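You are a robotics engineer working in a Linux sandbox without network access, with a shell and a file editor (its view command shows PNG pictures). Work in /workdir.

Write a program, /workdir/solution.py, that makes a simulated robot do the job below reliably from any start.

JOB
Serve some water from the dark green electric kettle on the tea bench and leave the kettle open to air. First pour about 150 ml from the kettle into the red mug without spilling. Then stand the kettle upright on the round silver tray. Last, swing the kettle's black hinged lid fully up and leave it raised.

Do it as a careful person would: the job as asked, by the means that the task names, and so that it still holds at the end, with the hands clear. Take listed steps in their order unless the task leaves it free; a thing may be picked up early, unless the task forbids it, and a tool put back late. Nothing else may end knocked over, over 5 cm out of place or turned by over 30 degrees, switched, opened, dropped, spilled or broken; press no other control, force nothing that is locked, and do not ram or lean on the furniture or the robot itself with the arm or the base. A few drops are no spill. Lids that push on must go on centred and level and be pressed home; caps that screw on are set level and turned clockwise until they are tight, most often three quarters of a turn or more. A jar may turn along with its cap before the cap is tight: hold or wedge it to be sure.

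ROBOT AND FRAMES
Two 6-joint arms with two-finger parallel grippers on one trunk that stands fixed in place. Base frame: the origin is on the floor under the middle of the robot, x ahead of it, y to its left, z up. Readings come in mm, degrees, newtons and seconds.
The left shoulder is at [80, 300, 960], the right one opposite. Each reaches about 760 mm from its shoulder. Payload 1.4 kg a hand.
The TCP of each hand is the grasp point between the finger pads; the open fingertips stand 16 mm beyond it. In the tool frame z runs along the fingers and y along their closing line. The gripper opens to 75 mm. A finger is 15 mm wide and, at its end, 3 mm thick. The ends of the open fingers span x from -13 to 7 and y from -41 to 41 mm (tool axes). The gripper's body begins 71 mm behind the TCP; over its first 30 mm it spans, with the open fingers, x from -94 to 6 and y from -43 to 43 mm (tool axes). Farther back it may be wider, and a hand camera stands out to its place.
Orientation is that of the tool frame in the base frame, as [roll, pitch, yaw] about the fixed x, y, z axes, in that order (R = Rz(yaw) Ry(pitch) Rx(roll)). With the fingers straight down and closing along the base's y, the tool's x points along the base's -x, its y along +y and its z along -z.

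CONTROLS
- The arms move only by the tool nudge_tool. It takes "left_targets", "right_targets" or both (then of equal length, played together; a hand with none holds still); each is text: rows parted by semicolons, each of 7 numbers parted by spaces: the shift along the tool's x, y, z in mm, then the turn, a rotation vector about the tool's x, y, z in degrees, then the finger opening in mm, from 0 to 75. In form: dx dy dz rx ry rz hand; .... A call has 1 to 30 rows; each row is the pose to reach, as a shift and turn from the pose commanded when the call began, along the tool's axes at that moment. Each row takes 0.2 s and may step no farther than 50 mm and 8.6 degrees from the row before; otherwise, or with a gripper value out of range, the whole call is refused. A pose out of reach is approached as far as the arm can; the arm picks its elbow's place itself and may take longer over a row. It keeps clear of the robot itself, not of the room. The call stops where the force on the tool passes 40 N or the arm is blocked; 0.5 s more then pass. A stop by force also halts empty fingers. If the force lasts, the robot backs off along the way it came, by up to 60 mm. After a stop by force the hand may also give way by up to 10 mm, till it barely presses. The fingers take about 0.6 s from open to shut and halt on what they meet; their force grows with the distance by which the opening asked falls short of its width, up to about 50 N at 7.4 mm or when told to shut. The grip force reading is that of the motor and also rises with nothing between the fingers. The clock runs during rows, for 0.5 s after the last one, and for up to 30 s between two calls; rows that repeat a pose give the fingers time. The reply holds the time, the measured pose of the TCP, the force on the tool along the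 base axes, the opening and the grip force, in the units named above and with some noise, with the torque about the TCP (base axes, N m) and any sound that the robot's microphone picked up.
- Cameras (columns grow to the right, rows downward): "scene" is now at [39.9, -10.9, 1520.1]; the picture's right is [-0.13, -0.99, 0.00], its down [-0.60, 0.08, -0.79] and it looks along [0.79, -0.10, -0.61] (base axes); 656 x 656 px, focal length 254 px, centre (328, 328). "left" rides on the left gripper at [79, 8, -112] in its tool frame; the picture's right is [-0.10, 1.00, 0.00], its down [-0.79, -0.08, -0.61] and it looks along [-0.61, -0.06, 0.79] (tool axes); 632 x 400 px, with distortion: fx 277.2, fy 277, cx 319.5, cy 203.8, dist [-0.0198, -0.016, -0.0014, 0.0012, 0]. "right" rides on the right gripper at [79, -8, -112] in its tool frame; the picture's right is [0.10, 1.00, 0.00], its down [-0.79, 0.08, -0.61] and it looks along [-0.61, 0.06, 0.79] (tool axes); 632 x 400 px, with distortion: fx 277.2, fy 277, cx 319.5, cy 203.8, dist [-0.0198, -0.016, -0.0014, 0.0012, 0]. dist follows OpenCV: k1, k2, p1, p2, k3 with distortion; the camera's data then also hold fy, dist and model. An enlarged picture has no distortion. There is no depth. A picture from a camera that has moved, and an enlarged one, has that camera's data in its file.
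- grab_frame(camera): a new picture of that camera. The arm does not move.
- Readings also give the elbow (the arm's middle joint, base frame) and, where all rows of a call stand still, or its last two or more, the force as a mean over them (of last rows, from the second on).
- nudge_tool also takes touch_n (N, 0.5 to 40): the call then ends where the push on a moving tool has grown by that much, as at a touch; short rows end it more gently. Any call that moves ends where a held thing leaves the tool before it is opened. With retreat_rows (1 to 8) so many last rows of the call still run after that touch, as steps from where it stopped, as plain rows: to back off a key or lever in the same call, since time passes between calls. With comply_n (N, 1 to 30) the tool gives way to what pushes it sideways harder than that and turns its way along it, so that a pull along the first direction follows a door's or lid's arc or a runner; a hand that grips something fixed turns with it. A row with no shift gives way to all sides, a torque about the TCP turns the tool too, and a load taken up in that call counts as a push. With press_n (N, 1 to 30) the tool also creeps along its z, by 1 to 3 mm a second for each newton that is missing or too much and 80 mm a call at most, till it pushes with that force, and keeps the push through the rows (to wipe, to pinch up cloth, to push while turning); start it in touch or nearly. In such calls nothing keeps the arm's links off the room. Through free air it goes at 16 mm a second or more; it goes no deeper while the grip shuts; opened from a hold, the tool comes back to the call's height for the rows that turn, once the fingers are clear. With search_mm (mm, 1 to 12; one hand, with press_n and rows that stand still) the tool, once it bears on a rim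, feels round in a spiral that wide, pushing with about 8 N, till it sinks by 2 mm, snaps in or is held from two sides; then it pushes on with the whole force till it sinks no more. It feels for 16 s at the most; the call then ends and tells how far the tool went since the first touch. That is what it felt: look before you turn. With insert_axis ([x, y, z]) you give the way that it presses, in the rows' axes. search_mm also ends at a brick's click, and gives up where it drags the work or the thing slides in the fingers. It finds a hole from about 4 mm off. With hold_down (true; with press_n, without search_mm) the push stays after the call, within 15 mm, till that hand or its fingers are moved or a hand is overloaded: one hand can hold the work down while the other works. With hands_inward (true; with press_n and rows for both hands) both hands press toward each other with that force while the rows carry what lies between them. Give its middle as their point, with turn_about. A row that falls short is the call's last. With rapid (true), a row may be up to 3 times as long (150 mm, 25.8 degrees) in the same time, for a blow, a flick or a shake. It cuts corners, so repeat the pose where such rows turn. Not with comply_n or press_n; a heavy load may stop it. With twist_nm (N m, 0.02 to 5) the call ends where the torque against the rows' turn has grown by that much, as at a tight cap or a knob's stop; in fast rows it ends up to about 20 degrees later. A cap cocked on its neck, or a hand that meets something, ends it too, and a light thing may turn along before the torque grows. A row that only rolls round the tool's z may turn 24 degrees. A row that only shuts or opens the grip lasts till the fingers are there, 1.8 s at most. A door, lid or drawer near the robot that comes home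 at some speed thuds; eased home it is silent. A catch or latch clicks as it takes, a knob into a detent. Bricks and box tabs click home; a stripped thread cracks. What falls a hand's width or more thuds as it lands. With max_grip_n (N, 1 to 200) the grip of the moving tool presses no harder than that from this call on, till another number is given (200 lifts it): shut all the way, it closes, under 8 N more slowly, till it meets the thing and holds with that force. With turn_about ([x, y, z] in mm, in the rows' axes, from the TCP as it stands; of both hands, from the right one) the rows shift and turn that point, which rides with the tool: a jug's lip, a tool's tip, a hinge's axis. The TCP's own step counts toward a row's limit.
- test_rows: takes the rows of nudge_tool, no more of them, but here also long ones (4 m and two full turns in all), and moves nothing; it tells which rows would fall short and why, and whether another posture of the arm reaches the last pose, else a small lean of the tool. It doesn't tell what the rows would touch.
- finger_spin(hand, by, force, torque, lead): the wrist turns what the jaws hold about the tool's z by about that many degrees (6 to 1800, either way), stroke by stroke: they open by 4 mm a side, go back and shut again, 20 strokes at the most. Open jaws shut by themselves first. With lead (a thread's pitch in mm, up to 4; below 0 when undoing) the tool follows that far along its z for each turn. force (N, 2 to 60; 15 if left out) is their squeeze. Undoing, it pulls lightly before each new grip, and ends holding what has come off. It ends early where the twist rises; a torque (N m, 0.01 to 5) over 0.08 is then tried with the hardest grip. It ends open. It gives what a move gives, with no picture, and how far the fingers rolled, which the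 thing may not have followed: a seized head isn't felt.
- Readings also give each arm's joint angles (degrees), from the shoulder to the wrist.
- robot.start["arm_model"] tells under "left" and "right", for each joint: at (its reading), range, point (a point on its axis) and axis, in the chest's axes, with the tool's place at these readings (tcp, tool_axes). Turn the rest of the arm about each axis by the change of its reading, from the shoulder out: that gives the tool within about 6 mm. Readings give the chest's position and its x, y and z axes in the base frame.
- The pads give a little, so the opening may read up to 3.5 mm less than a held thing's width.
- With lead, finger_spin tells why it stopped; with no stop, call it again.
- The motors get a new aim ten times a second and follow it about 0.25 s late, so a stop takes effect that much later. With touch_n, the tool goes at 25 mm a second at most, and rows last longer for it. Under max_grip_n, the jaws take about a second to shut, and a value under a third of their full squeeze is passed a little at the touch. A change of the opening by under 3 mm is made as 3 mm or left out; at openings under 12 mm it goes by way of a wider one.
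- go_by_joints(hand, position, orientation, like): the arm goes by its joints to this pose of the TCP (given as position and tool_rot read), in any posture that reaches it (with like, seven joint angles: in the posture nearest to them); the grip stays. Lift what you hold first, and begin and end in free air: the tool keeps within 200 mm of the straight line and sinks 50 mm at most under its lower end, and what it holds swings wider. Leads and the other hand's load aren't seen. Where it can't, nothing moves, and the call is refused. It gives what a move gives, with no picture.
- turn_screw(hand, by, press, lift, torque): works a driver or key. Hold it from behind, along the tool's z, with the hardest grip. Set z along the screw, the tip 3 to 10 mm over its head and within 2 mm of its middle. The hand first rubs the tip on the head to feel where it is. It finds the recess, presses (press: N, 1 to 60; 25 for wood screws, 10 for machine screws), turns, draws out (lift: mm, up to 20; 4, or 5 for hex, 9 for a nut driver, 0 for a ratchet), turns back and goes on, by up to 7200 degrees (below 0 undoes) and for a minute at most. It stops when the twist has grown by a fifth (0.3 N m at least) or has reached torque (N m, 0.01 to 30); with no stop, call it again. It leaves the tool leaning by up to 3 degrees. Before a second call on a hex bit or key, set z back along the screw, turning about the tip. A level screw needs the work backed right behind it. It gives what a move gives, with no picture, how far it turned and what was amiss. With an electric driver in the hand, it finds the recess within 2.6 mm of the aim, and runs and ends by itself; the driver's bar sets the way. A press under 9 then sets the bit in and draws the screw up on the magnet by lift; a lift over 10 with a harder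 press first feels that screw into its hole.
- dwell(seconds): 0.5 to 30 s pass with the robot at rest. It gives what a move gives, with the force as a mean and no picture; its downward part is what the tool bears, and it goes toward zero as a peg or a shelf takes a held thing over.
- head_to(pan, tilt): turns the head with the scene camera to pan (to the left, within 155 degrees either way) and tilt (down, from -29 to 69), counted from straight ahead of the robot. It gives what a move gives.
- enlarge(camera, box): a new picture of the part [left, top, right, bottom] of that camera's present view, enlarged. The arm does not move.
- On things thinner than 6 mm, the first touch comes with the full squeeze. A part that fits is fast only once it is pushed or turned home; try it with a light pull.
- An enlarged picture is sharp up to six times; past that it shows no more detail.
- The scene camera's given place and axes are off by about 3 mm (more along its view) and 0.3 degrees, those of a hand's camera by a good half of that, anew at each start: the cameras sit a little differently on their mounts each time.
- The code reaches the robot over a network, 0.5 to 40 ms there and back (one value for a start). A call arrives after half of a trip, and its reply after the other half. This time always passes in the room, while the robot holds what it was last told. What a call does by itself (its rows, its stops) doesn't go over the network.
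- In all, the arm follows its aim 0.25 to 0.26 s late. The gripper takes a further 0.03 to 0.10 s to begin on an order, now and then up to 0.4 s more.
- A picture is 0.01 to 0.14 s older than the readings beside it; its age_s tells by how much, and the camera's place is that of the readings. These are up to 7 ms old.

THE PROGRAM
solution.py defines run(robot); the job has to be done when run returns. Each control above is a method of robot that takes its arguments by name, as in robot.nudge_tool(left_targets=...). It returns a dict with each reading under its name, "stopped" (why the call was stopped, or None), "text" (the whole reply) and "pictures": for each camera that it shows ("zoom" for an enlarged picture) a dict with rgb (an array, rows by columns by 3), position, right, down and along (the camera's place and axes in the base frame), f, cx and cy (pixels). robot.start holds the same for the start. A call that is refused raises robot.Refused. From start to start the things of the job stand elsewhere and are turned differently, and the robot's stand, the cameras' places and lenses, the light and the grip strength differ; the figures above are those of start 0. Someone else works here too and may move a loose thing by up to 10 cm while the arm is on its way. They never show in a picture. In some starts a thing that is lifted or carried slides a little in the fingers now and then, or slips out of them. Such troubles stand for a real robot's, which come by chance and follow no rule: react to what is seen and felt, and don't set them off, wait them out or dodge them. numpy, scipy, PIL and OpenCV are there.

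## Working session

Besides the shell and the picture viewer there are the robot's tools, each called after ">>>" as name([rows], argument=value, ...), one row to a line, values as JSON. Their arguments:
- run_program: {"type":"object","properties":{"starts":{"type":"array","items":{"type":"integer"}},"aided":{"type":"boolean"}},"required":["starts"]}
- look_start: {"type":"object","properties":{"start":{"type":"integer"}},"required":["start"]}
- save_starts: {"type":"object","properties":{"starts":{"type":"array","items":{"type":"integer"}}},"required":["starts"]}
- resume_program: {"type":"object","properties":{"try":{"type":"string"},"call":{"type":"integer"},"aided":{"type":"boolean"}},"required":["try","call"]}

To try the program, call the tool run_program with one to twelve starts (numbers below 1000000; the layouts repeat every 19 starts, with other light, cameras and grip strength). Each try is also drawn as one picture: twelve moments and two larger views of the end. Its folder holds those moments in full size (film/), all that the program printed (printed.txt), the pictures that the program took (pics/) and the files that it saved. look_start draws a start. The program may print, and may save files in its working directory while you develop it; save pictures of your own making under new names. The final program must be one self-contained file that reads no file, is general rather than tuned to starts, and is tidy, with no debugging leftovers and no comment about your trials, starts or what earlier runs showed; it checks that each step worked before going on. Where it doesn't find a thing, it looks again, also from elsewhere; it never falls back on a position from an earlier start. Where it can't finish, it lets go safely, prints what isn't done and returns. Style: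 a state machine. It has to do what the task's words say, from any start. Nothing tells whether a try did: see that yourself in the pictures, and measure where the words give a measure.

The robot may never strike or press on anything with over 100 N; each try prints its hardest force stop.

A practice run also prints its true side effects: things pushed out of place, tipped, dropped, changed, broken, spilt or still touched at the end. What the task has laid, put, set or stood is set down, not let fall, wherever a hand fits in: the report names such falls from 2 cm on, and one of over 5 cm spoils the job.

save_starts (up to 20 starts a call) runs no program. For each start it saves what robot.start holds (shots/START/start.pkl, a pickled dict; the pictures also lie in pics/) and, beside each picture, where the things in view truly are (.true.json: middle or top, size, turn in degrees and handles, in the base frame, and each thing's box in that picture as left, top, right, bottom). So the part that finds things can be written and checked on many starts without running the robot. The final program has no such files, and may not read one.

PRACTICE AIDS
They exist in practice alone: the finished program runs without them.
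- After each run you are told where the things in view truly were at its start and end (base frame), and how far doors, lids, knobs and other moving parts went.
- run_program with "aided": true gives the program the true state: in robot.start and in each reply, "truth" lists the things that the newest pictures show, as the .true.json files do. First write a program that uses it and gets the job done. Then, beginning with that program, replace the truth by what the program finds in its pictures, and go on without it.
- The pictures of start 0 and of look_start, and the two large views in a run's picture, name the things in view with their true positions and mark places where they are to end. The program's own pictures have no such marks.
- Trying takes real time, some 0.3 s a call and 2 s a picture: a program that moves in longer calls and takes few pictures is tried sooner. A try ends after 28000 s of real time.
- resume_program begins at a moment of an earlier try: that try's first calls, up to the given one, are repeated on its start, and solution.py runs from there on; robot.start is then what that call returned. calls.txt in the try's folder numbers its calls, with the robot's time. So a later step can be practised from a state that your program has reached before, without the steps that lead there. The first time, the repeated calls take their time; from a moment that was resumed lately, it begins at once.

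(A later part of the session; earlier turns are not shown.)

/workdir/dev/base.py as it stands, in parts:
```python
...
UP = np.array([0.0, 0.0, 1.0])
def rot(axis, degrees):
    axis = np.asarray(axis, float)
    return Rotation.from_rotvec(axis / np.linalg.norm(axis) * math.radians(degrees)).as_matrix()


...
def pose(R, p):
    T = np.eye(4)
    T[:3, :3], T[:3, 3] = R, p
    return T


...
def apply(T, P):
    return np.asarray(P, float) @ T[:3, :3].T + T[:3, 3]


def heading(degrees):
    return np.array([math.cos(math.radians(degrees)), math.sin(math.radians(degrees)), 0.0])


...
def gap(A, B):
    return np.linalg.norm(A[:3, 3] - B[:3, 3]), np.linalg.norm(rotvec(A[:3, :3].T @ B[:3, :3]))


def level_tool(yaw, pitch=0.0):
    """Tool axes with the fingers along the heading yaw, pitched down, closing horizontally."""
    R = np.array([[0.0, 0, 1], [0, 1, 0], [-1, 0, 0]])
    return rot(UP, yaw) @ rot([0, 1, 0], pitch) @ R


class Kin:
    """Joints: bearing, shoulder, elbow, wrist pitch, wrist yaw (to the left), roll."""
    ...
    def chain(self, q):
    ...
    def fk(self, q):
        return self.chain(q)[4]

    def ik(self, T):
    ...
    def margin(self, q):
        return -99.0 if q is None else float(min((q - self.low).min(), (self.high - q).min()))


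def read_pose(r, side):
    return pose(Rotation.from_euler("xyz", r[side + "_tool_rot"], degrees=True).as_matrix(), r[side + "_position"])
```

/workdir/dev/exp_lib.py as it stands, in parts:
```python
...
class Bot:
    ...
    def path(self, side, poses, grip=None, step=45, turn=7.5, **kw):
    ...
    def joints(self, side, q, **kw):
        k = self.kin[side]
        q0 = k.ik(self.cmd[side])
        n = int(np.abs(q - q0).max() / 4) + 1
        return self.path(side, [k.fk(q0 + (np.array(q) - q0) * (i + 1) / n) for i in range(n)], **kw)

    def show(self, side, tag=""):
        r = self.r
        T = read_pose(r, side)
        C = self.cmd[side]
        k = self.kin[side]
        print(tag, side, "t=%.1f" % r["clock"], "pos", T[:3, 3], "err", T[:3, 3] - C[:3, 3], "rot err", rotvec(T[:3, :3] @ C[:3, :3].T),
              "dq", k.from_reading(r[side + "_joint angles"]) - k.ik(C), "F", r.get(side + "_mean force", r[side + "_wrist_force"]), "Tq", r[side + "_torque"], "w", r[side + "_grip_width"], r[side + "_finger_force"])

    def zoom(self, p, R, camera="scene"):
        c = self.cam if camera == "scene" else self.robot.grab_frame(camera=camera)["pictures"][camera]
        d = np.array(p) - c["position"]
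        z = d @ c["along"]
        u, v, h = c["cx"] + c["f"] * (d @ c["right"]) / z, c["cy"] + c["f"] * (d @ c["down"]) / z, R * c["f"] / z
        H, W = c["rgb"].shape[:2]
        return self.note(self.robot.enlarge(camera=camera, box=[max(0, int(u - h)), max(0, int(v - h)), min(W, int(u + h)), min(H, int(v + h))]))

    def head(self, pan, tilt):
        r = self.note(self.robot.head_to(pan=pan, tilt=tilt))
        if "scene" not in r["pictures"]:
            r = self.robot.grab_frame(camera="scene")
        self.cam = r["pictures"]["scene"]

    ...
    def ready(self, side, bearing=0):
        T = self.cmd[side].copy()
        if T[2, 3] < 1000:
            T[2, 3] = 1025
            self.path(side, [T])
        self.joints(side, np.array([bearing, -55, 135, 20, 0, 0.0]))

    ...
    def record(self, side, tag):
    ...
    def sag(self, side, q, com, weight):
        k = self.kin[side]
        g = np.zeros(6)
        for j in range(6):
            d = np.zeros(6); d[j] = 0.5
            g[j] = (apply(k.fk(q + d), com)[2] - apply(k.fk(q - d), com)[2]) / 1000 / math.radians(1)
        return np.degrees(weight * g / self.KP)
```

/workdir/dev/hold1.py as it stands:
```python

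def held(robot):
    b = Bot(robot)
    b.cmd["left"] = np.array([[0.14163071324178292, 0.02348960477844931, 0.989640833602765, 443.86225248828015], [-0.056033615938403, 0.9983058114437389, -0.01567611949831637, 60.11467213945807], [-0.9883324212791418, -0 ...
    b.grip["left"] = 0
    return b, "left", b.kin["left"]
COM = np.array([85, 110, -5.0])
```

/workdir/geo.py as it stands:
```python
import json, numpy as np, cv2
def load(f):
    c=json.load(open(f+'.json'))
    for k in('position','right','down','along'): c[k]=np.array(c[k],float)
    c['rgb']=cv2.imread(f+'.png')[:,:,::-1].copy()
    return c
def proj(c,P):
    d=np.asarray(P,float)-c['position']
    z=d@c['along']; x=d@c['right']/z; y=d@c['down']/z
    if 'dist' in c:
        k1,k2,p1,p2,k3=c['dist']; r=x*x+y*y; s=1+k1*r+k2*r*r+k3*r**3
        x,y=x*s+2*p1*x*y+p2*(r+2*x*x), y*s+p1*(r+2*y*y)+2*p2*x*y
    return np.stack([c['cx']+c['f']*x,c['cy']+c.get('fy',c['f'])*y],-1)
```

>>> resume_program(try="runs/005_start1", call=39)

```text
start 1: the program ran to its end; ended at 75 s after 27 calls; force stops 0; side effects: kettle is still touched; kettle does not stay where it was left; picture: runs/008_start1/film.png
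truly, at the start (base frame, mm): kettle middle [550.0, 149.0, 1018.0], turned -90.0 degrees; mug middle [531.0, -308.0, 969.0], turned 104.0 degrees; serving tray top [550.0, -60.0, 922.0], turned 0.0 degrees; kettle lid middle [551.0, 177.0, 1119.0], turned to -0.0 degrees (shut 0.0, open 82.0); kettle switch middle [453.0, 125.0, 942.0], turned to -0.0 degrees (shut 0.0, open 14.0); saucer middle [670.0, 280.0, 928.0], turned -115.0 degrees; spoons drawer middle [528.0, 121.0, 764.0], slid to 0.0 (shut 0.0, open 336.0); tokens drawer middle [528.0, -330.0, 764.0], slid to 0.0 (shut 0.0, open 336.0); tea glass middle [660.0, -380.0, 966.0], turned 150.0 degrees; serving tray middle [550.0, -60.0, 930.0], turned 0.0 degrees
truly, at the end (base frame, mm): kettle middle [559.0, 10.0, 1179.0], turned -85.0 degrees; mug middle [531.0, -308.0, 969.0], turned 104.0 degrees; serving tray top [550.0, -60.0, 922.0], turned 0.0 degrees; kettle lid middle [558.0, 41.0, 1279.0], turned to -0.0 degrees (shut 0.0, open 82.0); serving tray middle [550.0, -60.0, 930.0], turned 0.0 degrees; coffee pot middle [749.0, -139.0, 972.0], turned -80.0 degrees; sugar plunger middle [934.0, -100.0, 1138.0], slid to -0.0 (shut 0.0, open 12.0); coffee pot middle [748.0, -265.0, 978.0], turned -85.0 degrees; tea glass middle [660.0, -380.0, 966.0], turned 150.0 degrees; coffee plunger middle [934.0, 60.0, 1138.0], slid to -0.0 (shut 0.0, open 12.0); tea plunger middle [934.0, -260.0, 1138.0], slid to -0.0 (shut 0.0, open 12.0)
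truly, parts that move: kettle lid turns from 0 (shut) to 82 (open) degrees: -0 at the start, -0 to -0 on the way, -0 at the end; kettle switch turns from 0 (shut) to 14 (open) degrees: -0 at the start, -0 to -0 on the way, 0 at the end; spoons drawer slides from 0 (shut) to 336 (open) mm: 0 at the start, 0 to 0 on the way, 0 at the end; tokens drawer slides from 0 (shut) to 336 (open) mm: 0 at the start, 0 to 0 on the way, 0 at the end; sugar plunger slides from 0 (shut) to 12 (open) mm: -0 at the start, -0 to -0 on the way, -0 at the end; coffee plunger slides from 0 (shut) to 12 (open) mm: -0 at the start, -0 to -0 on the way, -0 at the end; tea plunger slides from 0 (shut) to 12 (open) mm: -0 at the start, -0 to -0 on the way, -0 at the end
[ 457.2   49.5 1269.4] err [  9.2 -12.5 -63.6] rot err [3.2 8.5 0.3] dq [ 0.   2.1  3.5  7.1  0.6 -6. ] F [-3.34, 3.05, -14.45] Tq [-1.0, 0.06, 0.12] w 25.2 60.3
2 lag 67.8 9.6 left t=49.2 pos [ 466.4   39.1 1263.7] err [  9.2 -12.8 -65.9] rot err [3.6 8.8 0.2] dq [ 0.   2.2  3.4  7.5  0.5 -6. ] F [-3.64, 3.22, -14.35] Tq [-0.99, 0.05, 0.09] w 25.2 60.1
3 lag 68.6 9.5 left t=51.5 pos [ 475.4   28.8 1259.5] err [  9.  -13.  -66.7] rot err [3.6 8.8 0.2] dq [ 0.   2.2  3.4  7.4  0.6 -6. ] F [-4.3, 4.0, -15.02] Tq [-1.03, 0.07, 0.1] w 25.2 60.4
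4 lag 68.7 9.2 left t=53.8 pos [ 484.9   17.8 1256.3] err [  9.3 -13.9 -66.6] rot err [3.4 8.6 0.2] dq [-0.1  2.4  3.3  7.   0.6 -6. ] F [-1.92, 1.58, -11.42] Tq [-1.0, 0.06, 0.09] w 25.2 60.0
5 lag 72.7 9.8 left t=56.1 pos [ 494.6    7.2 1249. ] err [  9.8 -14.4 -70.6] rot err [3.8 9.  0.2] dq [-0.1  2.6  3.4  7.3  0.7 -6. ] F [-3.93, 3.62, -14.04] Tq [-0.97, 0.08, 0.1] w 25.2 60.2
6 lag 73.1 9.8 left t=58.3 pos [ 502.8   -2.4 1245. ] err [  8.8 -13.9 -71.3] rot err [3.8 9.  0.1] dq [-0.1  2.4  3.6  7.4  0.7 -6. ] F [-4.92, 4.76, -14.82] Tq [-0.97, 0.06, 0.13] w 25.2 59.9
7 lag 73.7 9.8 left t=60.6 pos [ 512.8  -13.4 1241.4] err [  9.6 -14.9 -71.5] rot err [3.8 9.  0.1] dq [-0.1  2.6  3.1  7.5  0.7 -6. ] F [-5.17, 4.71, -14.97] Tq [-1.02, 0.04, 0.11] w 25.2 59.7
8 lag 75.1 9.7 left t=62.8 pos [ 522.2  -24.5 1236.9] err [  9.9 -16.  -72.8] rot err [3.8 8.9 0. ] dq [-0.2  2.6  3.5  7.1  0.5 -6. ] F [-4.56, 4.36, -14.48] Tq [-1.02, 0.03, 0.04] w 25.2 60.0
9 lag 74.6 9.3 left t=65.0 pos [ 532.   -34.8 1234.3] err [ 10.5 -16.3 -72.1] rot err [ 3.5  8.6 -0. ] dq [-0.1  2.8  3.3  6.7  0.5 -6. ] F [-5.57, 5.49, -15.22] Tq [-1.12, -0.01, 0.05] w 25.2 59.9
10 lag 76.6 9.5 left t=67.3 pos [ 541.3  -45.1 1229. ] err [ 10.7 -16.6 -74. ] rot err [ 3.6  8.7 -0. ] dq [-0.2  3.   3.3  6.8  0.6 -6. ] F [-5.57, 5.62, -15.01] Tq [-1.1, -0.02, 0.07] w 25.2 59.7
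11 lag 77.1 9.3 left t=69.5 pos [ 550.4  -55.6 1225.3] err [ 10.8 -17.2 -74.4] rot err [ 3.4  8.6 -0.1] dq [-0.2  2.8  3.6  6.5  0.4 -6. ] F [-2.89, 2.42, -11.62] Tq [-1.07, 0.02, 0.05] w 25.2 60.1
12 lag 78.1 9.4 left t=71.9 pos [ 559.6  -65.8 1220.8] err [ 11.  -17.6 -75.3] rot err [ 3.6  8.7 -0.1] dq [-0.2  2.8  3.6  6.5  0.5 -6. ] F [-6.1, 5.92, -14.98] Tq [-1.13, 0.0, 0.11] w 25.2 59.6
13 lag 65.0 8.0 left t=74.5 pos [ 567.1  -73.6 1229.5] err [  9.8 -15.8 -62.3] rot err [ 2.4  7.6 -0.3] dq [-0.1  2.6  1.9  6.9  0.3 -6. ] F [1.4, -2.51, -5.7] Tq [-1.04, 0.02, 0.03] w 25.2 59.7
```

```bash
cd /workdir; R=$(ls -d runs/* | tail -1); cut -c1-260 $R/printed.txt
```

```text
start left t=43.0 pos [ 448.7   56.  1204.6] err [  4.8  -4.1 -54.4] rot err [2.6 7.5 1. ] dq [ 0.2  1.8  2.6  6.4  1.2 -5.4] F [-0.24, 0.31, -8.14] Tq [-1.02, 0.03, 0.11] w 25.2 59.9
up left t=44.7 pos [ 447.9   58.7 1278.6] err [  9.  -13.5 -57.9] rot err [2.3 7.6 0.2] dq [-0.1  1.9  3.4  6.   0.6 -6. ] F [1.3, 0.2, -10.0] Tq [-1.13, 0.06, 0.0] w 25.2 60.4
[-47.6   1.3  79.1   9.6  47.6   0. ]
1 lag 65.5 9.1 left t=47.0 pos [ 457.2   49.5 1269.4] err [  9.2 -12.5 -63.6] rot err [3.2 8.5 0.3] dq [ 0.   2.1  3.5  7.1  0.6 -6. ] F [-3.34, 3.05, -14.45] Tq [-1.0, 0.06, 0.12] w 25.2 60.3
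2 lag 67.8 9.6 left t=49.2 pos [ 466.4   39.1 1263.7] err [  9.2 -12.8 -65.9] rot err [3.6 8.8 0.2] dq [ 0.   2.2  3.4  7.5  0.5 -6. ] F [-3.64, 3.22, -14.35] Tq [-0.99, 0.05, 0.09] w 25.2 60.1
3 lag 68.6 9.5 left t=51.5 pos [ 475.4   28.8 1259.5] err [  9.  -13.  -66.7] rot err [3.6 8.8 0.2] dq [ 0.   2.2  3.4  7.4  0.6 -6. ] F [-4.3, 4.0, -15.02] Tq [-1.03, 0.07, 0.1] w 25.2 60.4
4 lag 68.7 9.2 left t=53.8 pos [ 484.9   17.8 1256.3] err [  9.3 -13.9 -66.6] rot err [3.4 8.6 0.2] dq [-0.1  2.4  3.3  7.   0.6 -6. ] F [-1.92, 1.58, -11.42] Tq [-1.0, 0.06, 0.09] w 25.2 60.0
5 lag 72.7 9.8 left t=56.1 pos [ 494.6    7.2 1249. ] err [  9.8 -14.4 -70.6] rot err [3.8 9.  0.2] dq [-0.1  2.6  3.4  7.3  0.7 -6. ] F [-3.93, 3.62, -14.04] Tq [-0.97, 0.08, 0.1] w 25.2 60.2
6 lag 73.1 9.8 left t=58.3 pos [ 502.8   -2.4 1245. ] err [  8.8 -13.9 -71.3] rot err [3.8 9.  0.1] dq [-0.1  2.4  3.6  7.4  0.7 -6. ] F [-4.92, 4.76, -14.82] Tq [-0.97, 0.06, 0.13] w 25.2 59.9
7 lag 73.7 9.8 left t=60.6 pos [ 512.8  -13.4 1241.4] err [  9.6 -14.9 -71.5] rot err [3.8 9.  0.1] dq [-0.1  2.6  3.1  7.5  0.7 -6. ] F [-5.17, 4.71, -14.97] Tq [-1.02, 0.04, 0.11] w 25.2 59.7
8 lag 75.1 9.7 left t=62.8 pos [ 522.2  -24.5 1236.9] err [  9.9 -16.  -72.8] rot err [3.8 8.9 0. ] dq [-0.2  2.6  3.5  7.1  0.5 -6. ] F [-4.56, 4.36, -14.48] Tq [-1.02, 0.03, 0.04] w 25.2 60.0
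9 lag 74.6 9.3 left t=65.0 pos [ 532.   -34.8 1234.3] err [ 10.5 -16.3 -72.1] rot err [ 3.5  8.6 -0. ] dq [-0.1  2.8  3.3  6.7  0.5 -6. ] F [-5.57, 5.49, -15.22] Tq [-1.12, -0.01, 0.05] w 25.2 59.9
10 lag 76.6 9.5 left t=67.3 pos [ 541.3  -45.1 1229. ] err [ 10.7 -16.6 -74. ] rot err [ 3.6  8.7 -0. ] dq [-0.2  3.   3.3  6.8  0.6 -6. ] F [-5.57, 5.62, -15.01] Tq [-1.1, -0.02, 0.07] w 25.2 59.7
11 lag 77.1 9.3 left t=69.5 pos [ 550.4  -55.6 1225.3] err [ 10.8 -17.2 -74.4] rot err [ 3.4  8.6 -0.1] dq [-0.2  2.8  3.6  6.5  0.4 -6. ] F [-2.89, 2.42, -11.62] Tq [-1.07, 0.02, 0.05] w 25.2 60.1
12 lag 78.1 9.4 left t=71.9 pos [ 559.6  -65.8 1220.8] err [ 11.  -17.6 -75.3] rot err [ 3.6  8.7 -0.1] dq [-0.2  2.8  3.6  6.5  0.5 -6. ] F [-6.1, 5.92, -14.98] Tq [-1.13, 0.0, 0.11] w 25.2 59.6
13 lag 65.0 8.0 left t=74.5 pos [ 567.1  -73.6 1229.5] err [  9.8 -15.8 -62.3] rot err [ 2.4  7.6 -0.3] dq [-0.1  2.6  1.9  6.9  0.3 -6. ] F [1.4, -2.51, -5.7] Tq [-1.04, 0.02, 0.03] w 25.2 59.7
```

```bash
cd /workdir; cat > dev/e3.py <<'EOF'
def run(robot):
    b, S, k = held(robot)
    b.show(S, "start")
    def aim(T):
        q = k.ik(T)
        return q + b.sag(S, q, COM, 10.5)
    for i in range(0, 24):
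        w = k.base + heading(-40) * 500
        yaw = 8 - 1.5 * i
        T = pose(level_tool(yaw), w + 166 * heading(yaw) + [0, 0, 280])
        r = b.joints(S, aim(T), step=10, turn=2)
        if not r["stopped"]:
            r = b.path(S, [b.cmd[S]] * 6)
        b.show(S, "%d lag %.1f %.1f" % (i, *gap(b.cmd[S], read_pose(b.r, S))))
        if r["stopped"]:
            break
EOF
cat dev/base.py dev/exp_lib.py dev/hold1.py dev/e3.py > solution.py
```

```text
(no output)
```

>>> resume_program(try="runs/005_start1", call=39)

```text
start 1: the program crashed; ended at 43 s after 0 calls; force stops 0; side effects: kettle is still touched; picture: runs/009_start1/film.png
truly, at the start (base frame, mm): kettle middle [550.0, 149.0, 1018.0], turned -90.0 degrees; mug middle [531.0, -308.0, 969.0], turned 104.0 degrees; serving tray top [550.0, -60.0, 922.0], turned 0.0 degrees; kettle lid middle [551.0, 177.0, 1119.0], turned to -0.0 degrees (shut 0.0, open 82.0); kettle switch middle [453.0, 125.0, 942.0], turned to -0.0 degrees (shut 0.0, open 14.0); saucer middle [670.0, 280.0, 928.0], turned -115.0 degrees; spoons drawer middle [528.0, 121.0, 764.0], slid to 0.0 (shut 0.0, open 336.0); tokens drawer middle [528.0, -330.0, 764.0], slid to 0.0 (shut 0.0, open 336.0); tea glass middle [660.0, -380.0, 966.0], turned 150.0 degrees; serving tray middle [550.0, -60.0, 930.0], turned 0.0 degrees
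truly, at the end (base frame, mm): kettle middle [443.0, 142.0, 1156.0], turned -85.0 degrees; mug middle [531.0, -308.0, 969.0], turned 104.0 degrees; serving tray top [550.0, -60.0, 922.0], turned 0.0 degrees; kettle lid middle [442.0, 174.0, 1256.0], turned to -0.0 degrees (shut 0.0, open 82.0); kettle switch middle [349.0, 107.0, 1082.0], turned to 0.0 degrees (shut 0.0, open 14.0); serving tray middle [550.0, -60.0, 930.0], turned 0.0 degrees; tea glass middle [660.0, -380.0, 966.0], turned 150.0 degrees
truly, parts that move: kettle lid turns from 0 (shut) to 82 (open) degrees: -0 at the start, -0 to -0 on the way, -0 at the end; kettle switch turns from 0 (shut) to 14 (open) degrees: -0 at the start, -0 to -0 on the way, 0 at the end; spoons drawer slides from 0 (shut) to 336 (open) mm: 0 at the start, 0 to 0 on the way, 0 at the end; tokens drawer slides from 0 (shut) to 336 (open) mm: 0 at the start, 0 to 0 on the way, 0 at the end
start left t=43.0 pos [ 448.7   56.  1204.6] err [  4.8  -4.1 -54.4] rot err [2.6 7.5 1. ] dq [ 0.2  1.8  2.6  6.4  1.2 -5.4] F [-0.24, 0.31, -8.14] Tq [-1.02, 0.03, 0.11] w 25.2 59.9
Traceback (most recent call last):
  File "solution.py", line 276, in run
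    r = b.joints(S, aim(T), step=10, turn=2)
                    ~~~^^^
  File "solution.py", line 271, in aim
    return q + b.sag(S, q, COM, 10.5)
               ~~~~~^^^^^^^^^^^^^^^^^
  File "solution.py", line 257, in sag
    g[j] = (apply(k.fk(q + d), com)[2] - apply(k.fk(q - d), com)[2]) / 1000 / math.radians(1)
                       ~~^~~
TypeError: unsupported operand type(s) for +: 'NoneType' and 'float'
```

```bash
cd /workdir; sed -i 's/heading(-40) \* 500/heading(-40) * 490/; s/\[0, 0, 280\]/[0, 0, 230]/' dev/e3.py; cat dev/base.py dev/exp_lib.py dev/hold1.py dev/e3.py > solution.py
```

```text
(no output)
```

>>> resume_program(try="runs/005_start1", call=39)

```text
start 1: the program ran to its end; ended at 81 s after 27 calls; force stops 0; side effects: none; picture: runs/010_start1/film.png
truly, at the start (base frame, mm): kettle middle [550.0, 149.0, 1018.0], turned -90.0 degrees; mug middle [531.0, -308.0, 969.0], turned 104.0 degrees; serving tray top [550.0, -60.0, 922.0], turned 0.0 degrees; kettle lid middle [551.0, 177.0, 1119.0], turned to -0.0 degrees (shut 0.0, open 82.0); kettle switch middle [453.0, 125.0, 942.0], turned to -0.0 degrees (shut 0.0, open 14.0); saucer middle [670.0, 280.0, 928.0], turned -115.0 degrees; spoons drawer middle [528.0, 121.0, 764.0], slid to 0.0 (shut 0.0, open 336.0); tokens drawer middle [528.0, -330.0, 764.0], slid to 0.0 (shut 0.0, open 336.0); tea glass middle [660.0, -380.0, 966.0], turned 150.0 degrees; serving tray middle [550.0, -60.0, 930.0], turned 0.0 degrees
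truly, at the end (base frame, mm): kettle middle [602.0, 33.0, 1049.0], turned -99.0 degrees; mug middle [531.0, -308.0, 969.0], turned 104.0 degrees; serving tray top [550.0, -60.0, 922.0], turned 0.0 degrees; kettle lid middle [625.0, 54.0, 1149.0], turned to -0.0 degrees (shut 0.0, open 82.0); kettle switch middle [491.0, 29.0, 992.0], turned to 0.0 degrees (shut 0.0, open 14.0); serving tray middle [550.0, -60.0, 930.0], turned 0.0 degrees; coffee pot middle [749.0, -139.0, 972.0], turned -80.0 degrees; coffee pot middle [748.0, -265.0, 978.0], turned -85.0 degrees; sugar plunger middle [934.0, -100.0, 1138.0], slid to -0.0 (shut 0.0, open 12.0); tea glass middle [660.0, -380.0, 966.0], turned 150.0 degrees; coffee plunger middle [934.0, 60.0, 1138.0], slid to -0.0 (shut 0.0, open 12.0); spoons drawer middle [528.0, 121.0, 764.0], slid to 0.0 (shut 0.0, open 336.0); coffee cup middle [781.0, 230.0, 948.0], turned -180.0 degrees; saucer middle [670.0, 280.0, 928.0], turned -115.0 degrees; tea plunger middle [934.0, -260.0, 1138.0], slid to -0.0 (shut 0.0, open 12.0); steel jug middle [793.0, -406.0, 980.0], turned -160.0 degrees
truly, parts that move: kettle lid turns from 0 (shut) to 82 (open) degrees: -0 at the start, -0 to -0 on the way, -0 at the end; kettle switch turns from 0 (shut) to 14 (open) degrees: -0 at the start, -0 to -0 on the way, 0 at the end; spoons drawer slides from 0 (shut) to 336 (open) mm: 0 at the start, 0 to 0 on the way, 0 at the end; tokens drawer slides from 0 (shut) to 336 (open) mm: 0 at the start, 0 to 0 on the way, 0 at the end; coffee plunger slides from 0 (shut) to 12 (open) mm: -0 at the start, -0 to -0 on the way, -0 at the end; sugar plunger slides from 0 (shut) to 12 (open) mm: -0 at the start, -0 to -0 on the way, -0 at the end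; tea plunger slides from 0 (shut) to 12 (open) mm: -0 at the start, -0 to -0 on the way, -0 at the end
[-0.1  2.9  3.7  7.   0.6 -6.1] F [-6.69, 5.05, -13.97] Tq [-1.09, -0.09, 0.08] w 25.2 60.1
3 lag 84.0 10.6 left t=57.4 pos [ 598.2   -1.7 1191.2] err [ 11.3 -13.5 -82.1] rot err [ 2.9 10.2 -0.1] dq [-0.1  3.1  3.3  7.3  0.5 -6. ] F [-3.14, 2.35, -10.93] Tq [-1.09, -0.02, 0.07] w 25.2 60.1
4 lag 86.2 11.0 left t=59.9 pos [ 598.9   -5.2 1191.4] err [ 11.9 -12.9 -84.3] rot err [ 3.  10.6  0.3] dq [-0.1  3.4  3.1  7.7  0.9 -6. ] F [-3.8, 2.67, -12.14] Tq [-1.05, -0.08, 0.08] w 25.2 59.7
5 lag 89.1 11.7 left t=62.3 pos [ 599.1   -9.6 1190.9] err [ 12.2 -13.2 -87.3] rot err [ 3.4 11.1  0.3] dq [-0.1  3.5  2.9  8.2  1.  -5.9] F [-6.42, 4.99, -14.31] Tq [-1.12, -0.04, 0.1] w 25.2 59.9
6 lag 91.6 12.1 left t=64.7 pos [ 599.2  -14.1 1190.9] err [ 12.5 -13.7 -89.7] rot err [ 3.6 11.6  0.1] dq [-0.1  3.5  3.   8.5  0.8 -6. ] F [-2.56, 1.8, -11.43] Tq [-1.09, 0.04, 0.1] w 25.2 59.5
7 lag 94.1 12.6 left t=67.3 pos [ 599.4  -18.9 1190.9] err [ 13.  -14.4 -92.1] rot err [ 3.8 12.  -0.1] dq [ 0.   3.6  3.1  8.8  0.6 -6. ] F [-1.57, 0.72, -10.68] Tq [-1.07, 0.03, 0.12] w 25.2 60.4
8 lag 96.3 13.1 left t=69.7 pos [ 599.2  -22.3 1191. ] err [ 13.2 -13.7 -94.4] rot err [ 4.1 12.4  0.3] dq [-0.1  3.6  3.1  9.   1.  -6. ] F [-1.31, 1.11, -10.56] Tq [-1.06, 0.09, 0.04] w 25.2 60.1
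9 lag 98.9 13.5 left t=72.2 pos [ 599.   -27.3 1191. ] err [ 13.6 -14.6 -96.8] rot err [ 4.2 12.8 -0.1] dq [ 0.   3.7  3.2  9.3  0.6 -6. ] F [-0.7, -0.03, -9.42] Tq [-1.08, 0.15, 0.07] w 25.2 59.7
10 lag 101.2 13.9 left t=74.6 pos [ 598.3  -31.6 1191.1] err [ 13.6 -14.9 -99.1] rot err [ 4.4 13.2  0.1] dq [-0.1  3.6  3.2  9.5  0.8 -6.1] F [-0.06, -0.05, -9.2] Tq [-1.03, 0.21, 0.09] w 25.2 59.9
11 lag 103.4 14.4 left t=77.1 pos [ 598.2  -36.2 1191.4] err [  14.3  -15.4 -101.2] rot err [ 4.6 13.6 -0.1] dq [ 0.   3.7  3.2  9.7  0.6 -6.1] F [-1.91, 1.45, -11.26] Tq [-1.1, 0.1, 0.05] w 25.2 59.7
12 lag 106.1 14.9 left t=79.5 pos [ 597.8  -40.1 1191. ] err [  14.8  -15.3 -104. ] rot err [ 5.  14.1 -0.1] dq [ 0.   3.8  3.3 10.   0.6 -6. ] F [-2.12, 1.46, -11.08] Tq [-1.07, 0.18, 0.06] w 25.2 60.0
   odd: {'stopped': 'stopped in row 1 (left hand): the arm was blocked; the commanded pose is now the measured one', 'stopped in row 1 (left hand)': 'the arm was blocked; the commanded pose is now the measured one'}
13 lag 201.2 29.1 left t=80.8 pos [ 593.8  -49.9 1097.6] err [  11.8  -21.1 -199.7] rot err [ 9.4 27.5 -0.3] dq [  0.    7.3   5.9  19.7  -0.1 -11.8] F [0.5, -0.4, -9.2] Tq [-1.21, 0.02, 0.25] w 24.5 60.4
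```

```bash
cd /workdir; cat > dev/e4.py <<'EOF'

def run(robot):
    b = Bot(robot)
    for s in ("left", "right"):
        b.ready(s, 10 if s == "left" else -30)
    b.head(0, 35)
    S = "left"
    k = b.kin[S]
    for roll, grip in ((0, 75), (60, 75), (-60, 75), (-60, 22), (40, 22)):
        T = pose(level_tool(-70) @ rot(UP, roll), [330, -40, 1250])
        b.joints(S, k.ik(T), grip=grip)
        b.path(S, [T] * 4)
        b.show(S)
        b.zoom(apply(T, [0, 0, -90]), 170)
        b.log.append(read_pose(b.r, S))
    pickle.dump(b.log, open("log.pkl", "wb"))
EOF
cat dev/base.py dev/exp_lib.py dev/e4.py > solution.py
```

```text
(no output)
```

>>> run_program(starts=[3], aided=true)

```text
start 3: the program ran to its end; ended at 39 s after 21 calls; force stops 0; side effects: none; picture: runs/011_start3/film.png
truly, at the start (base frame, mm): kettle middle [595.0, 215.0, 1018.0], turned -179.0 degrees; mug middle [638.0, -206.0, 969.0], turned -165.0 degrees; serving tray top [611.0, -8.0, 922.0], turned 88.0 degrees; kettle lid middle [623.0, 214.0, 1119.0], turned to -0.0 degrees (shut 0.0, open 82.0); kettle switch middle [569.0, 311.0, 942.0], turned to -0.0 degrees (shut 0.0, open 14.0); tokens drawer middle [628.0, -230.0, 764.0], slid to 0.0 (shut 0.0, open 336.0); spoons drawer middle [628.0, 221.0, 764.0], slid to 0.0 (shut 0.0, open 336.0); serving tray middle [611.0, -8.0, 930.0], turned 88.0 degrees
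truly, at the end (base frame, mm): kettle middle [595.0, 215.0, 1018.0], turned -179.0 degrees; mug middle [638.0, -206.0, 969.0], turned -165.0 degrees; serving tray top [611.0, -8.0, 922.0], turned 88.0 degrees; kettle lid middle [623.0, 214.0, 1119.0], turned to -0.0 degrees (shut 0.0, open 82.0); serving tray middle [611.0, -8.0, 930.0], turned 88.0 degrees
truly, parts that move: kettle lid turns from 0 (shut) to 82 (open) degrees: -0 at the start, -0 to -0 on the way, -0 at the end; kettle switch turns from 0 (shut) to 14 (open) degrees: -0 at the start, -0 to -0 on the way, -0 at the end; tokens drawer slides from 0 (shut) to 336 (open) mm: 0 at the start, 0 to 0 on the way, 0 at the end; spoons drawer slides from 0 (shut) to 336 (open) mm: 0 at the start, 0 to 0 on the way, 0 at the end
 left t=16.3 pos [ 331.1  -37.  1249.6] err [ 1.1  3.  -0.4] rot err [0.1 0.4 0.4] dq [ 0.5 -0.2 -0.   0.6  0.  -0.2] F [-1.11, 1.46, -1.42] Tq [0.02, 0.07, 0.09] w 75.0 0.1
 left t=21.3 pos [ 331.7  -42.2 1247. ] err [ 1.7 -2.2 -3. ] rot err [ 0.3  0.6 -0. ] dq [-0.   0.6 -0.3  0.2  0.  -0.3] F [2.23, -1.14, 1.23] Tq [-0.04, 0.06, 0.0] w 75.0 0.0
 left t=29.2 pos [ 329.5  -40.9 1247.6] err [-0.5 -0.9 -2.4] rot err [0.4 0.1 0.1] dq [-0.3 -0.   0.1  0.3  0.3  0.4] F [-2.39, 0.99, -2.63] Tq [0.04, -0.04, -0.04] w 75.0 0.1
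 left t=31.7 pos [ 329.3  -40.7 1248.6] err [-0.7 -0.7 -1.4] rot err [ 0.1  0.2 -0. ] dq [-0.3 -0.   0.1  0.1  0.3 -0. ] F [-1.0, 0.24, -0.27] Tq [0.03, 0.02, -0.01] w 22.4 0.0
 left t=38.9 pos [ 332.2  -41.4 1247.3] err [ 2.2 -1.4 -2.7] rot err [-0.1  0.8 -0.2] dq [ 0.3  0.5 -0.1 -0.2 -0.5 -0.7] F [1.97, -0.22, 0.6] Tq [-0.06, 0.02, -0.08] w 22.4 0.1
```

```bash
cd /workdir; R=$(ls -d runs/* | tail -1); python3 - <<EOF
from geo import *
import pickle,glob
L=pickle.load(open('$R/log.pkl','rb'))
fs=sorted(glob.glob('$R/pics/*zoom.png'))
outs=[]
for f,T in zip(fs,L):
    c=load(f[:-4]); im=(255*(c['rgb']/255)**0.6).astype(np.uint8).copy()
    def line(a,b,col):
        P=np.array([a,b],float)@T[:3,:3].T+T[:3,3]; uv=proj(c,P); cv2.line(im,tuple(np.int32(uv[0])),tuple(np.int32(uv[1])),col,1)
    line((0,0,0),(30,0,0),(255,0,0)); line((0,-37.5,0),(0,37.5,0),(0,255,0)); line((0,0,16),(0,0,-166),(0,0,255)); line((-44,0,-71),(-44,0,-166),(0,255,255)); line((79,8,-112),(-44,0,-112),(255,255,0))
    for y in(-43,43):
        line((6,y,-71),(-94,y,-71),(255,0,255))
    for x in (6,-94): line((x,-43,-71),(x,43,-71),(255,0,255))
    outs.append(im)
outs.append(outs[0]*0)
cv2.imwrite('pics/a.png',np.vstack([np.hstack(outs[:3]),np.hstack(outs[3:])])[:,:,::-1])
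EOF
```

```text
(no output)
```

View /workdir/pics/a.png

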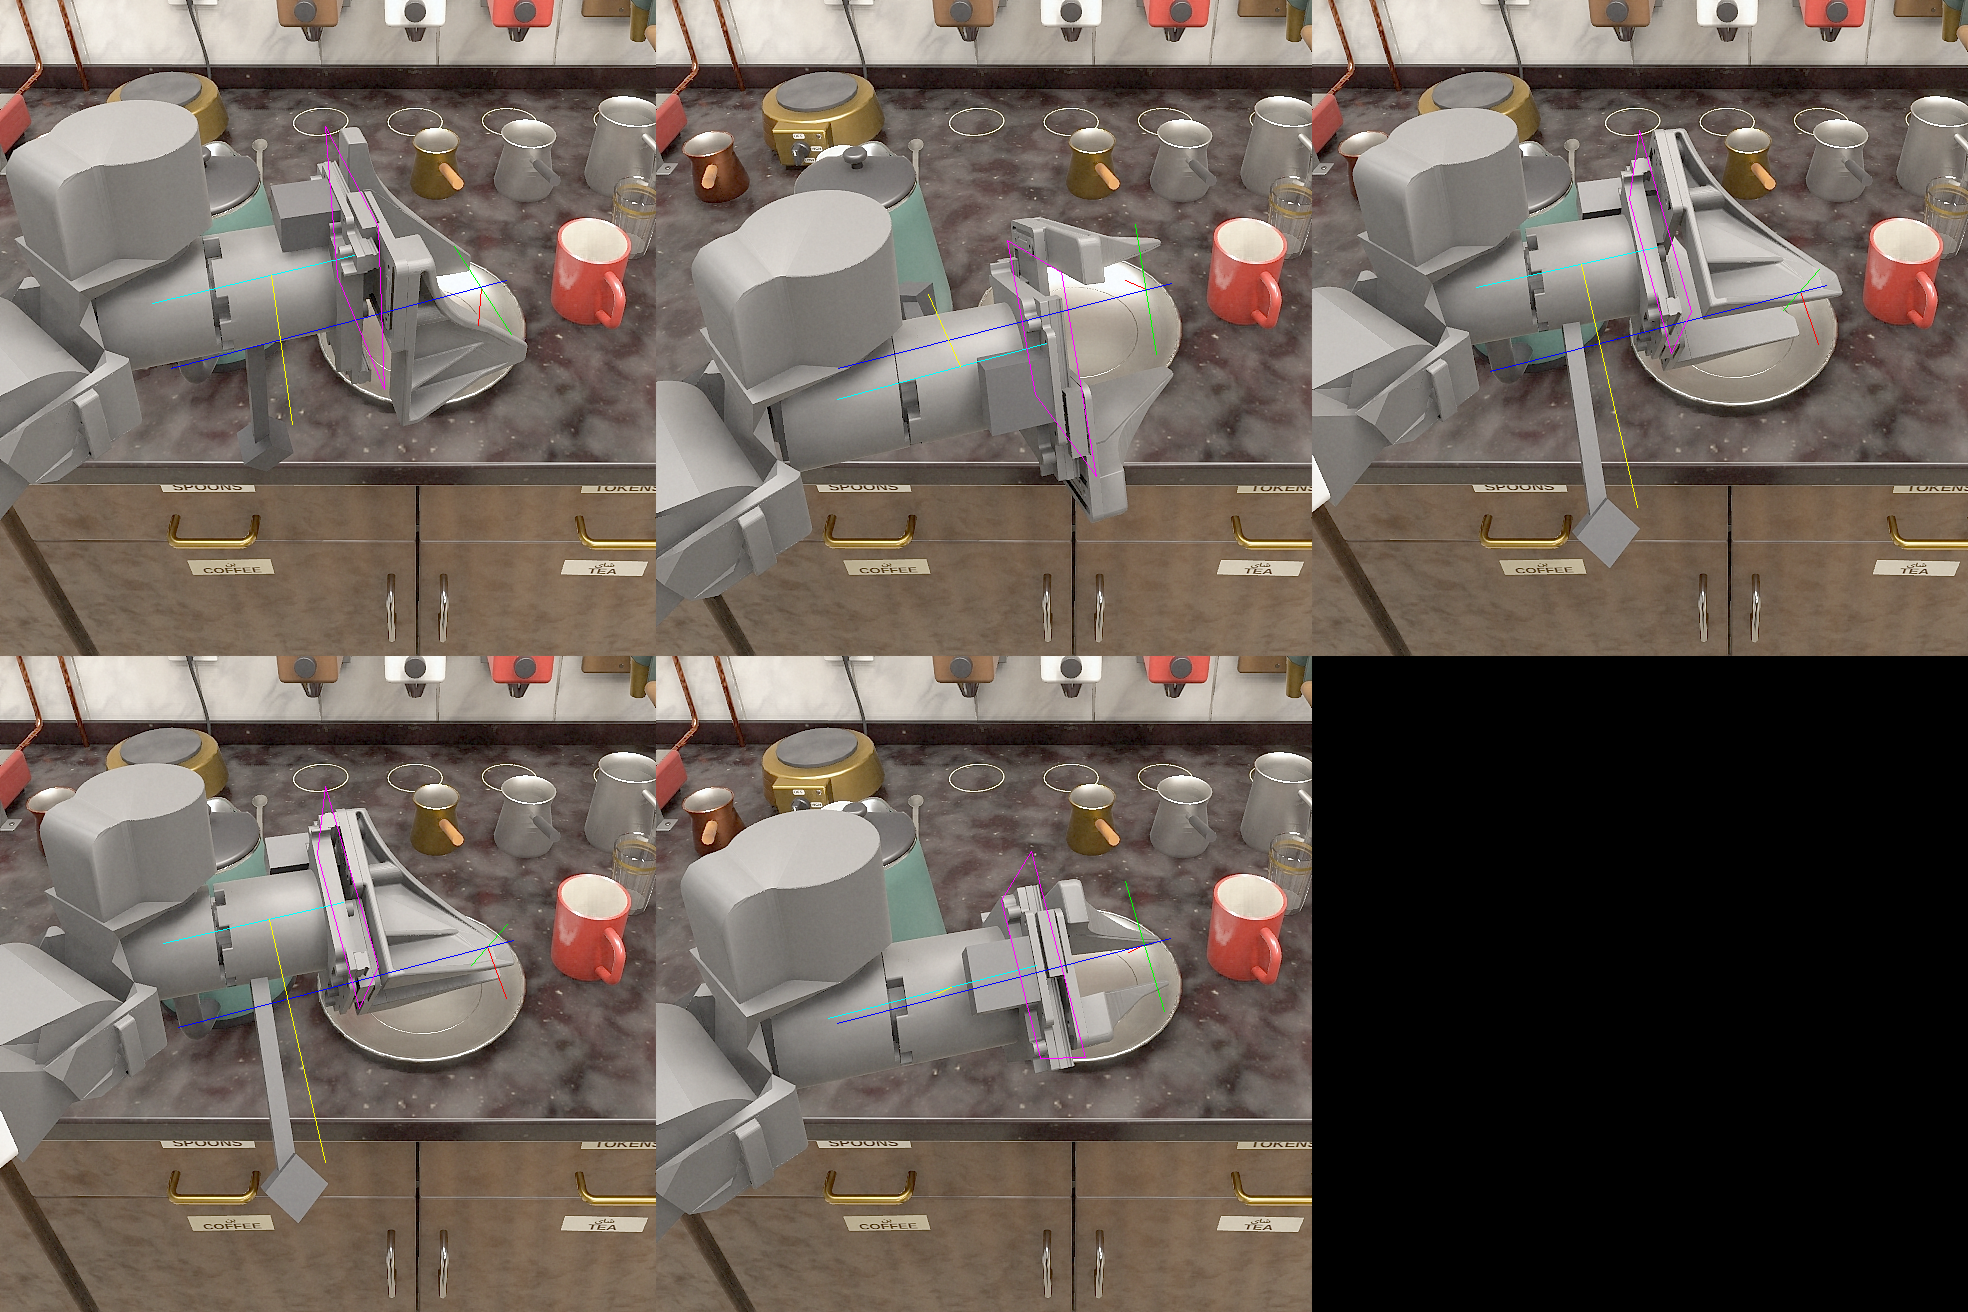

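```bash
cd /workdir; cat > dev/ana.py <<'EOF'
import sys,json; sys.path.insert(0,'dev')
from base import *
np.set_printoptions(precision=0,suppress=True,linewidth=200)
KP=np.array([80,80,80,10,10,10.])
def layouts():
    out=[]
    for i in range(19):
        t={x['name']:x for x in json.load(open(f'shots/{i}/pics/000_scene.true.json'))['things'] if 'centre' in x}
        k=t['kettle']; c=np.array(k['centre'])-29*heading(k['yaw']); c[2]=920
        m=t['mug']; mc=np.array(m['centre'])-19.5*heading(m['yaw']); mc[2]=920
        tr=np.array(t['serving tray']['centre']); tr[2]=920
        out.append((pose(rot(UP,k['yaw']),c),mc,tr,t['spoons drawer']['centre'][0]))
    return out
def torques(k,q,P,W):
    sh,el,fo,wr,T=k.chain(q)
    left=heading(q[0]+90); z=T[:3,2]
    link=(wr-fo)/74; x0=np.cross(left,link)
    F=np.array([0,0,-W])
    return np.array([0]+[np.cross(P-o,F)@a for o,a in((sh,left),(el,left),(fo,left),(wr,-x0),(wr,z))])/1000
def lag(k,T,P,W):
    q=k.ik(T)
    if k.margin(q)<3: return None
    qc=q-np.degrees(torques(k,q,P,W)/KP)
    if k.margin(qc)<2: return None
    return gap(k.fk(qc),T)[0],q
def grasp(a,p,h=140): return pose(level_tool(180+a,p),[121,0,h])
if __name__=='__main__':
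  for i,(K,m,tr,dx) in enumerate(layouts()):
    s=f'{i:2d} K{K[:2,3]} yaw {math.degrees(math.atan2(K[1,0],K[0,0])):5.0f} mug{m[:2]} tray{tr[:2]} dx {dx}'
    K=K.copy(); K[2,3]+=30
    print(s)
    for side in('left','right'):
        k=Kin(side); s='     '+side[0]
        for a in(-90,-70,-50,-30,0,30,50,70,90):
            best=None
            for p in(0,15,30,45):
                r=lag(k,K@grasp(a,p),apply(K,[10,0,70]),11)
                if r and(best is None or r[0]<best[0]): best=(r[0],p)
            s+=f' {a}:'+('%3.0f(%2d)'%best if best else '   -   ')
        print(s)
EOF
python3 dev/ana.py
```

```text
Traceback (most recent call last):
  File "/workdir/dev/ana.py", line 28, in <module>
    for i,(K,m,tr,dx) in enumerate(layouts()):
                                   ~~~~~~~^^
  File "/workdir/dev/ana.py", line 11, in layouts
    tr=np.array(t['serving tray']['centre']); tr[2]=920
                ~^^^^^^^^^^^^^^^^
KeyError: 'serving tray'
```

```bash
cd /workdir; python3 - <<'EOF'
s=open('dev/ana.py').read()
s=s.replace("t={x['name']:x for x in json.load(open(f'shots/{i}/pics/000_scene.true.json'))['things'] if 'centre' in x}","t={x['name']:{**x,'centre':x.get('centre',x.get('top'))} for x in json.load(open(f'shots/{i}/pics/000_scene.true.json'))['things']}")
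open('dev/ana.py','w').write(s)
EOF
python3 dev/ana.py
```

```text
 0 K[593. 154.] yaw  -174 mug[ 596. -361.] tray[ 531. -153.] dx 628.0
     l -90: 70( 0) -70: 90(45) -50:105(45) -30:111(45) 0:100(45) 30: 68( 0) 50:   -    70:   -    90:   -   
     r -90:   -    -70:   -    -50:   -    -30:   -    0:124(15) 30:147(30) 50:151(30) 70:135(30) 90:121(15)
 1 K[550. 178.] yaw   -90 mug[ 536. -327.] tray[550. -60.] dx 528.0
     l -90: 79(30) -70: 61( 0) -50: 44( 0) -30:   -    0:   -    30:   -    50:   -    70:   -    90:   -   
     r -90:138(15) -70:141(30) -50:143(30) -30:128(30) 0: 97( 0) 30:   -    50:   -    70:   -    90:   -   
 2 K[567. 256.] yaw   -88 mug[ 625. -318.] tray[ 572. -102.] dx 628.0
     l -90: 69(45) -70: 70( 0) -50: 49( 0) -30:   -    0:   -    30:   -    50:   -    70:   -    90:   -   
     r -90:152( 0) -70:170(15) -50:176(15) -30:158(15) 0:   -    30:   -    50:   -    70:   -    90:   -   
 3 K[624. 216.] yaw  -179 mug[ 657. -201.] tray[611.  -8.] dx 628.0
     l -90:   -    -70: 79( 0) -50: 97(45) -30:111(45) 0:113(45) 30: 93(45) 50: 69( 0) 70:   -    90:   -   
     r -90:   -    -70:   -    -50:   -    -30:   -    0:   -    30:166(15) 50:180(15) 70:170(15) 90:149( 0)
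 4 K[503. 154.] yaw    91 mug[ 565. -284.] tray[550. -60.] dx 528.0
     l -90:   -    -70:   -    -50:   -    -30:   -    0:   -    30: 44( 0) 50: 67(45) 70: 76(45) 90: 80(45)
     r -90:   -    -70:   -    -50:   -    -30:   -    0:   -    30:   -    50:   -    70:   -    90:   -   
 5 K[485. 235.] yaw  -163 mug[ 520. -336.] tray[494. -93.] dx 528.0
     l -90: 64(45) -70: 83(45) -50: 95(45) -30: 95(45) 0: 73( 0) 30:   -    50:   -    70:   -    90:   -   
     r -90:   -    -70:   -    -50:   -    -30:   -    0:120(15) 30:144(30) 50:149(30) 70:135(30) 90:119(15)
 6 K[500. 228.] yaw   -90 mug[ 491. -257.] tray[500. -10.] dx 478.0
     l -90: 61(45) -70: 53( 0) -50: 35( 0) -30:   -    0:   -    30:   -    50:   -    70:   -    90:   -   
     r -90:129(15) -70:139(30) -50:148(30) -30:138(30) 0:109( 0) 30:   -    50:   -    70:   -    90:   -   
 7 K[554. 275.] yaw  -178 mug[ 580. -288.] tray[650. -60.] dx 628.0
     l -90:   -    -70: 70(30) -50: 84( 0) -30:100(45) 0:107(45) 30: 89(45) 50: 61( 0) 70:   -    90:   -   
     r -90:   -    -70:   -    -50:   -    -30:   -    0:   -    30:161( 0) 50:174(15) 70:172(15) 90:158( 0)
 8 K[466. 253.] yaw   166 mug[ 484. -290.] tray[ 488. -102.] dx 528.0
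     l -90:   -    -70:   -    -50: 60(45) -30: 61( 0) 0: 96(45) 30: 93(45) 50: 68( 0) 70: 61(45) 90:   -   
     r -90:   -    -70:   -    -50:   -    -30:   -    0:   -    30:102( 0) 50:128(15) 70:150(15) 90:153(15)
 9 K[444. 221.] yaw    92 mug[ 504. -245.] tray[438. -21.] dx 528.0
     l -90:   -    -70:   -    -50:   -    -30:   -    0:   -    30: 61(30) 50: 42( 0) 70: 61(45) 90: 68(45)
     r -90:   -    -70:   -    -50:   -    -30:   -    0:   -    30:   -    50:   -    70:   -    90:   -   
10 K[531. 142.] yaw  -174 mug[ 545. -344.] tray[ 600. -110.] dx 578.0
     l -90: 66( 0) -70: 88(45) -50:101(45) -30:104(45) 0: 88(45) 30: 68(45) 50:   -    70:   -    90:   -   
     r -90:   -    -70:   -    -50:   -    -30:   -    0:104(30) 30:135(30) 50:112(45) 70:133(30) 90:108(30)
11 K[550. 128.] yaw   -90 mug[ 516. -388.] tray[ 550. -110.] dx 528.0
     l -90: 76(30) -70: 59( 0) -50:   -    -30:   -    0:   -    30:   -    50:   -    70:   -    90:   -   
     r -90:122(30) -70:138(30) -50:135(30) -30:118(30) 0: 83( 0) 30:   -    50:   -    70:   -    90:   -   
12 K[597. 184.] yaw   176 mug[ 616. -411.] tray[ 610. -148.] dx 628.0
     l -90:   -    -70: 72( 0) -50: 94(45) -30:108(45) 0:111(45) 30: 92(45) 50: 67( 0) 70:   -    90:   -   
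     r -90:   -    -70:   -    -50:   -    -30:   -    0:106( 0) 30:150(15) 50:169(15) 70:167(15) 90:144(15)
13 K[550. 178.] yaw   -90 mug[ 516. -333.] tray[ 426. -117.] dx 528.0
     l -90: 79(30) -70: 61( 0) -50: 44( 0) -30:   -    0:   -    30:   -    50:   -    70:   -    90:   -   
     r -90:138(15) -70:141(30) -50:143(30) -30:128(30) 0: 97( 0) 30:   -    50:   -    70:   -    90:   -   
14 K[435. 216.] yaw   -95 mug[ 417. -314.] tray[422. -88.] dx 478.0
     l -90: 54(45) -70: 41( 0) -50: 59(30) -30:   -    0:   -    30:   -    50:   -    70:   -    90:   -   
     r -90: 97(30) -70:126(30) -50:115(45) -30:115(45) 0:113(30) 30:   -    50:   -    70:   -    90:   -   
15 K[482. 154.] yaw  -178 mug[ 497. -283.] tray[550. -60.] dx 528.0
     l -90: 61(45) -70: 80(45) -50: 95(45) -30:100(45) 0: 86(45) 30: 65(45) 50:   -    70:   -    90:   -   
     r -90:   -    -70:   -    -50:   -    -30:   -    0: 82( 0) 30:119(30) 50:108(45) 70:106(45) 90:116(30)
16 K[550. 178.] yaw   -90 mug[ 523. -314.] tray[550. -60.] dx 528.0
     l -90: 79(30) -70: 61( 0) -50: 44( 0) -30:   -    0:   -    30:   -    50:   -    70:   -    90:   -   
     r -90:138(15) -70:141(30) -50:143(30) -30:128(30) 0: 97( 0) 30:   -    50:   -    70:   -    90:   -   
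17 K[435. 220.] yaw   169 mug[ 478. -279.] tray[500. -60.] dx 478.0
     l -90:   -    -70:   -    -50: 64(15) -30: 78( 0) 0: 97(45) 30: 71( 0) 50: 64(45) 70:   -    90:   -   
     r -90:   -    -70:   -    -50:   -    -30:   -    0:   -    30: 95( 0) 50:112(30) 70:127(30) 90:127(30)
18 K[567. 232.] yaw   164 mug[ 556. -320.] tray[597. -14.] dx 628.0
     l -90:   -    -70:   -    -50: 71(45) -30: 87(45) 0:107(45) 30:105(45) 50: 90(45) 70: 64( 0) 90:   -   
     r -90:   -    -70:   -    -50:   -    -30:   -    0:   -    30:124( 0) 50:156( 0) 70:164(15) 90:159(15)
```

```bash
cd /workdir; cat > dev/e3.py <<'EOF'
def run(robot):
    b, S, k = held(robot)
    b.show(S, "start")
    def aim(T):
        q = k.ik(T)
        return q + b.sag(S, q, COM, 10.5)
    def at(r, d, be=-25):
        w = k.base + heading(be) * r
        return pose(level_tool(be + d), w + 166 * heading(be + d) + [0, 0, 290])
    b.joints(S, aim(at(380, 50)), step=20, turn=3)
    b.show(S, "ready")
    for n, r in ((30, 380), (20, 380), (30, 450), (30, 450)):
        for ds in (np.linspace(50, -65, n + 1), np.linspace(-65, 50, n + 1)):
            b.joints(S, aim(at(r, ds[0])), step=20, turn=3)
            P = [k.fk(aim(at(r, d))) for d in ds[1:]]
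            print("max lag", max(gap(p, at(r, d))[0] for p, d in zip(P, ds[1:])))
            res = b.path(S, P, step=49, turn=8.5)
            b.record(S, "%d %d lag %.1f %.1f" % (n, r, *gap(b.cmd[S], read_pose(b.r, S))))
            if res["stopped"]:
                return
EOF
cat dev/base.py dev/exp_lib.py dev/hold1.py dev/e3.py > solution.py
```

```text
(no output)
```

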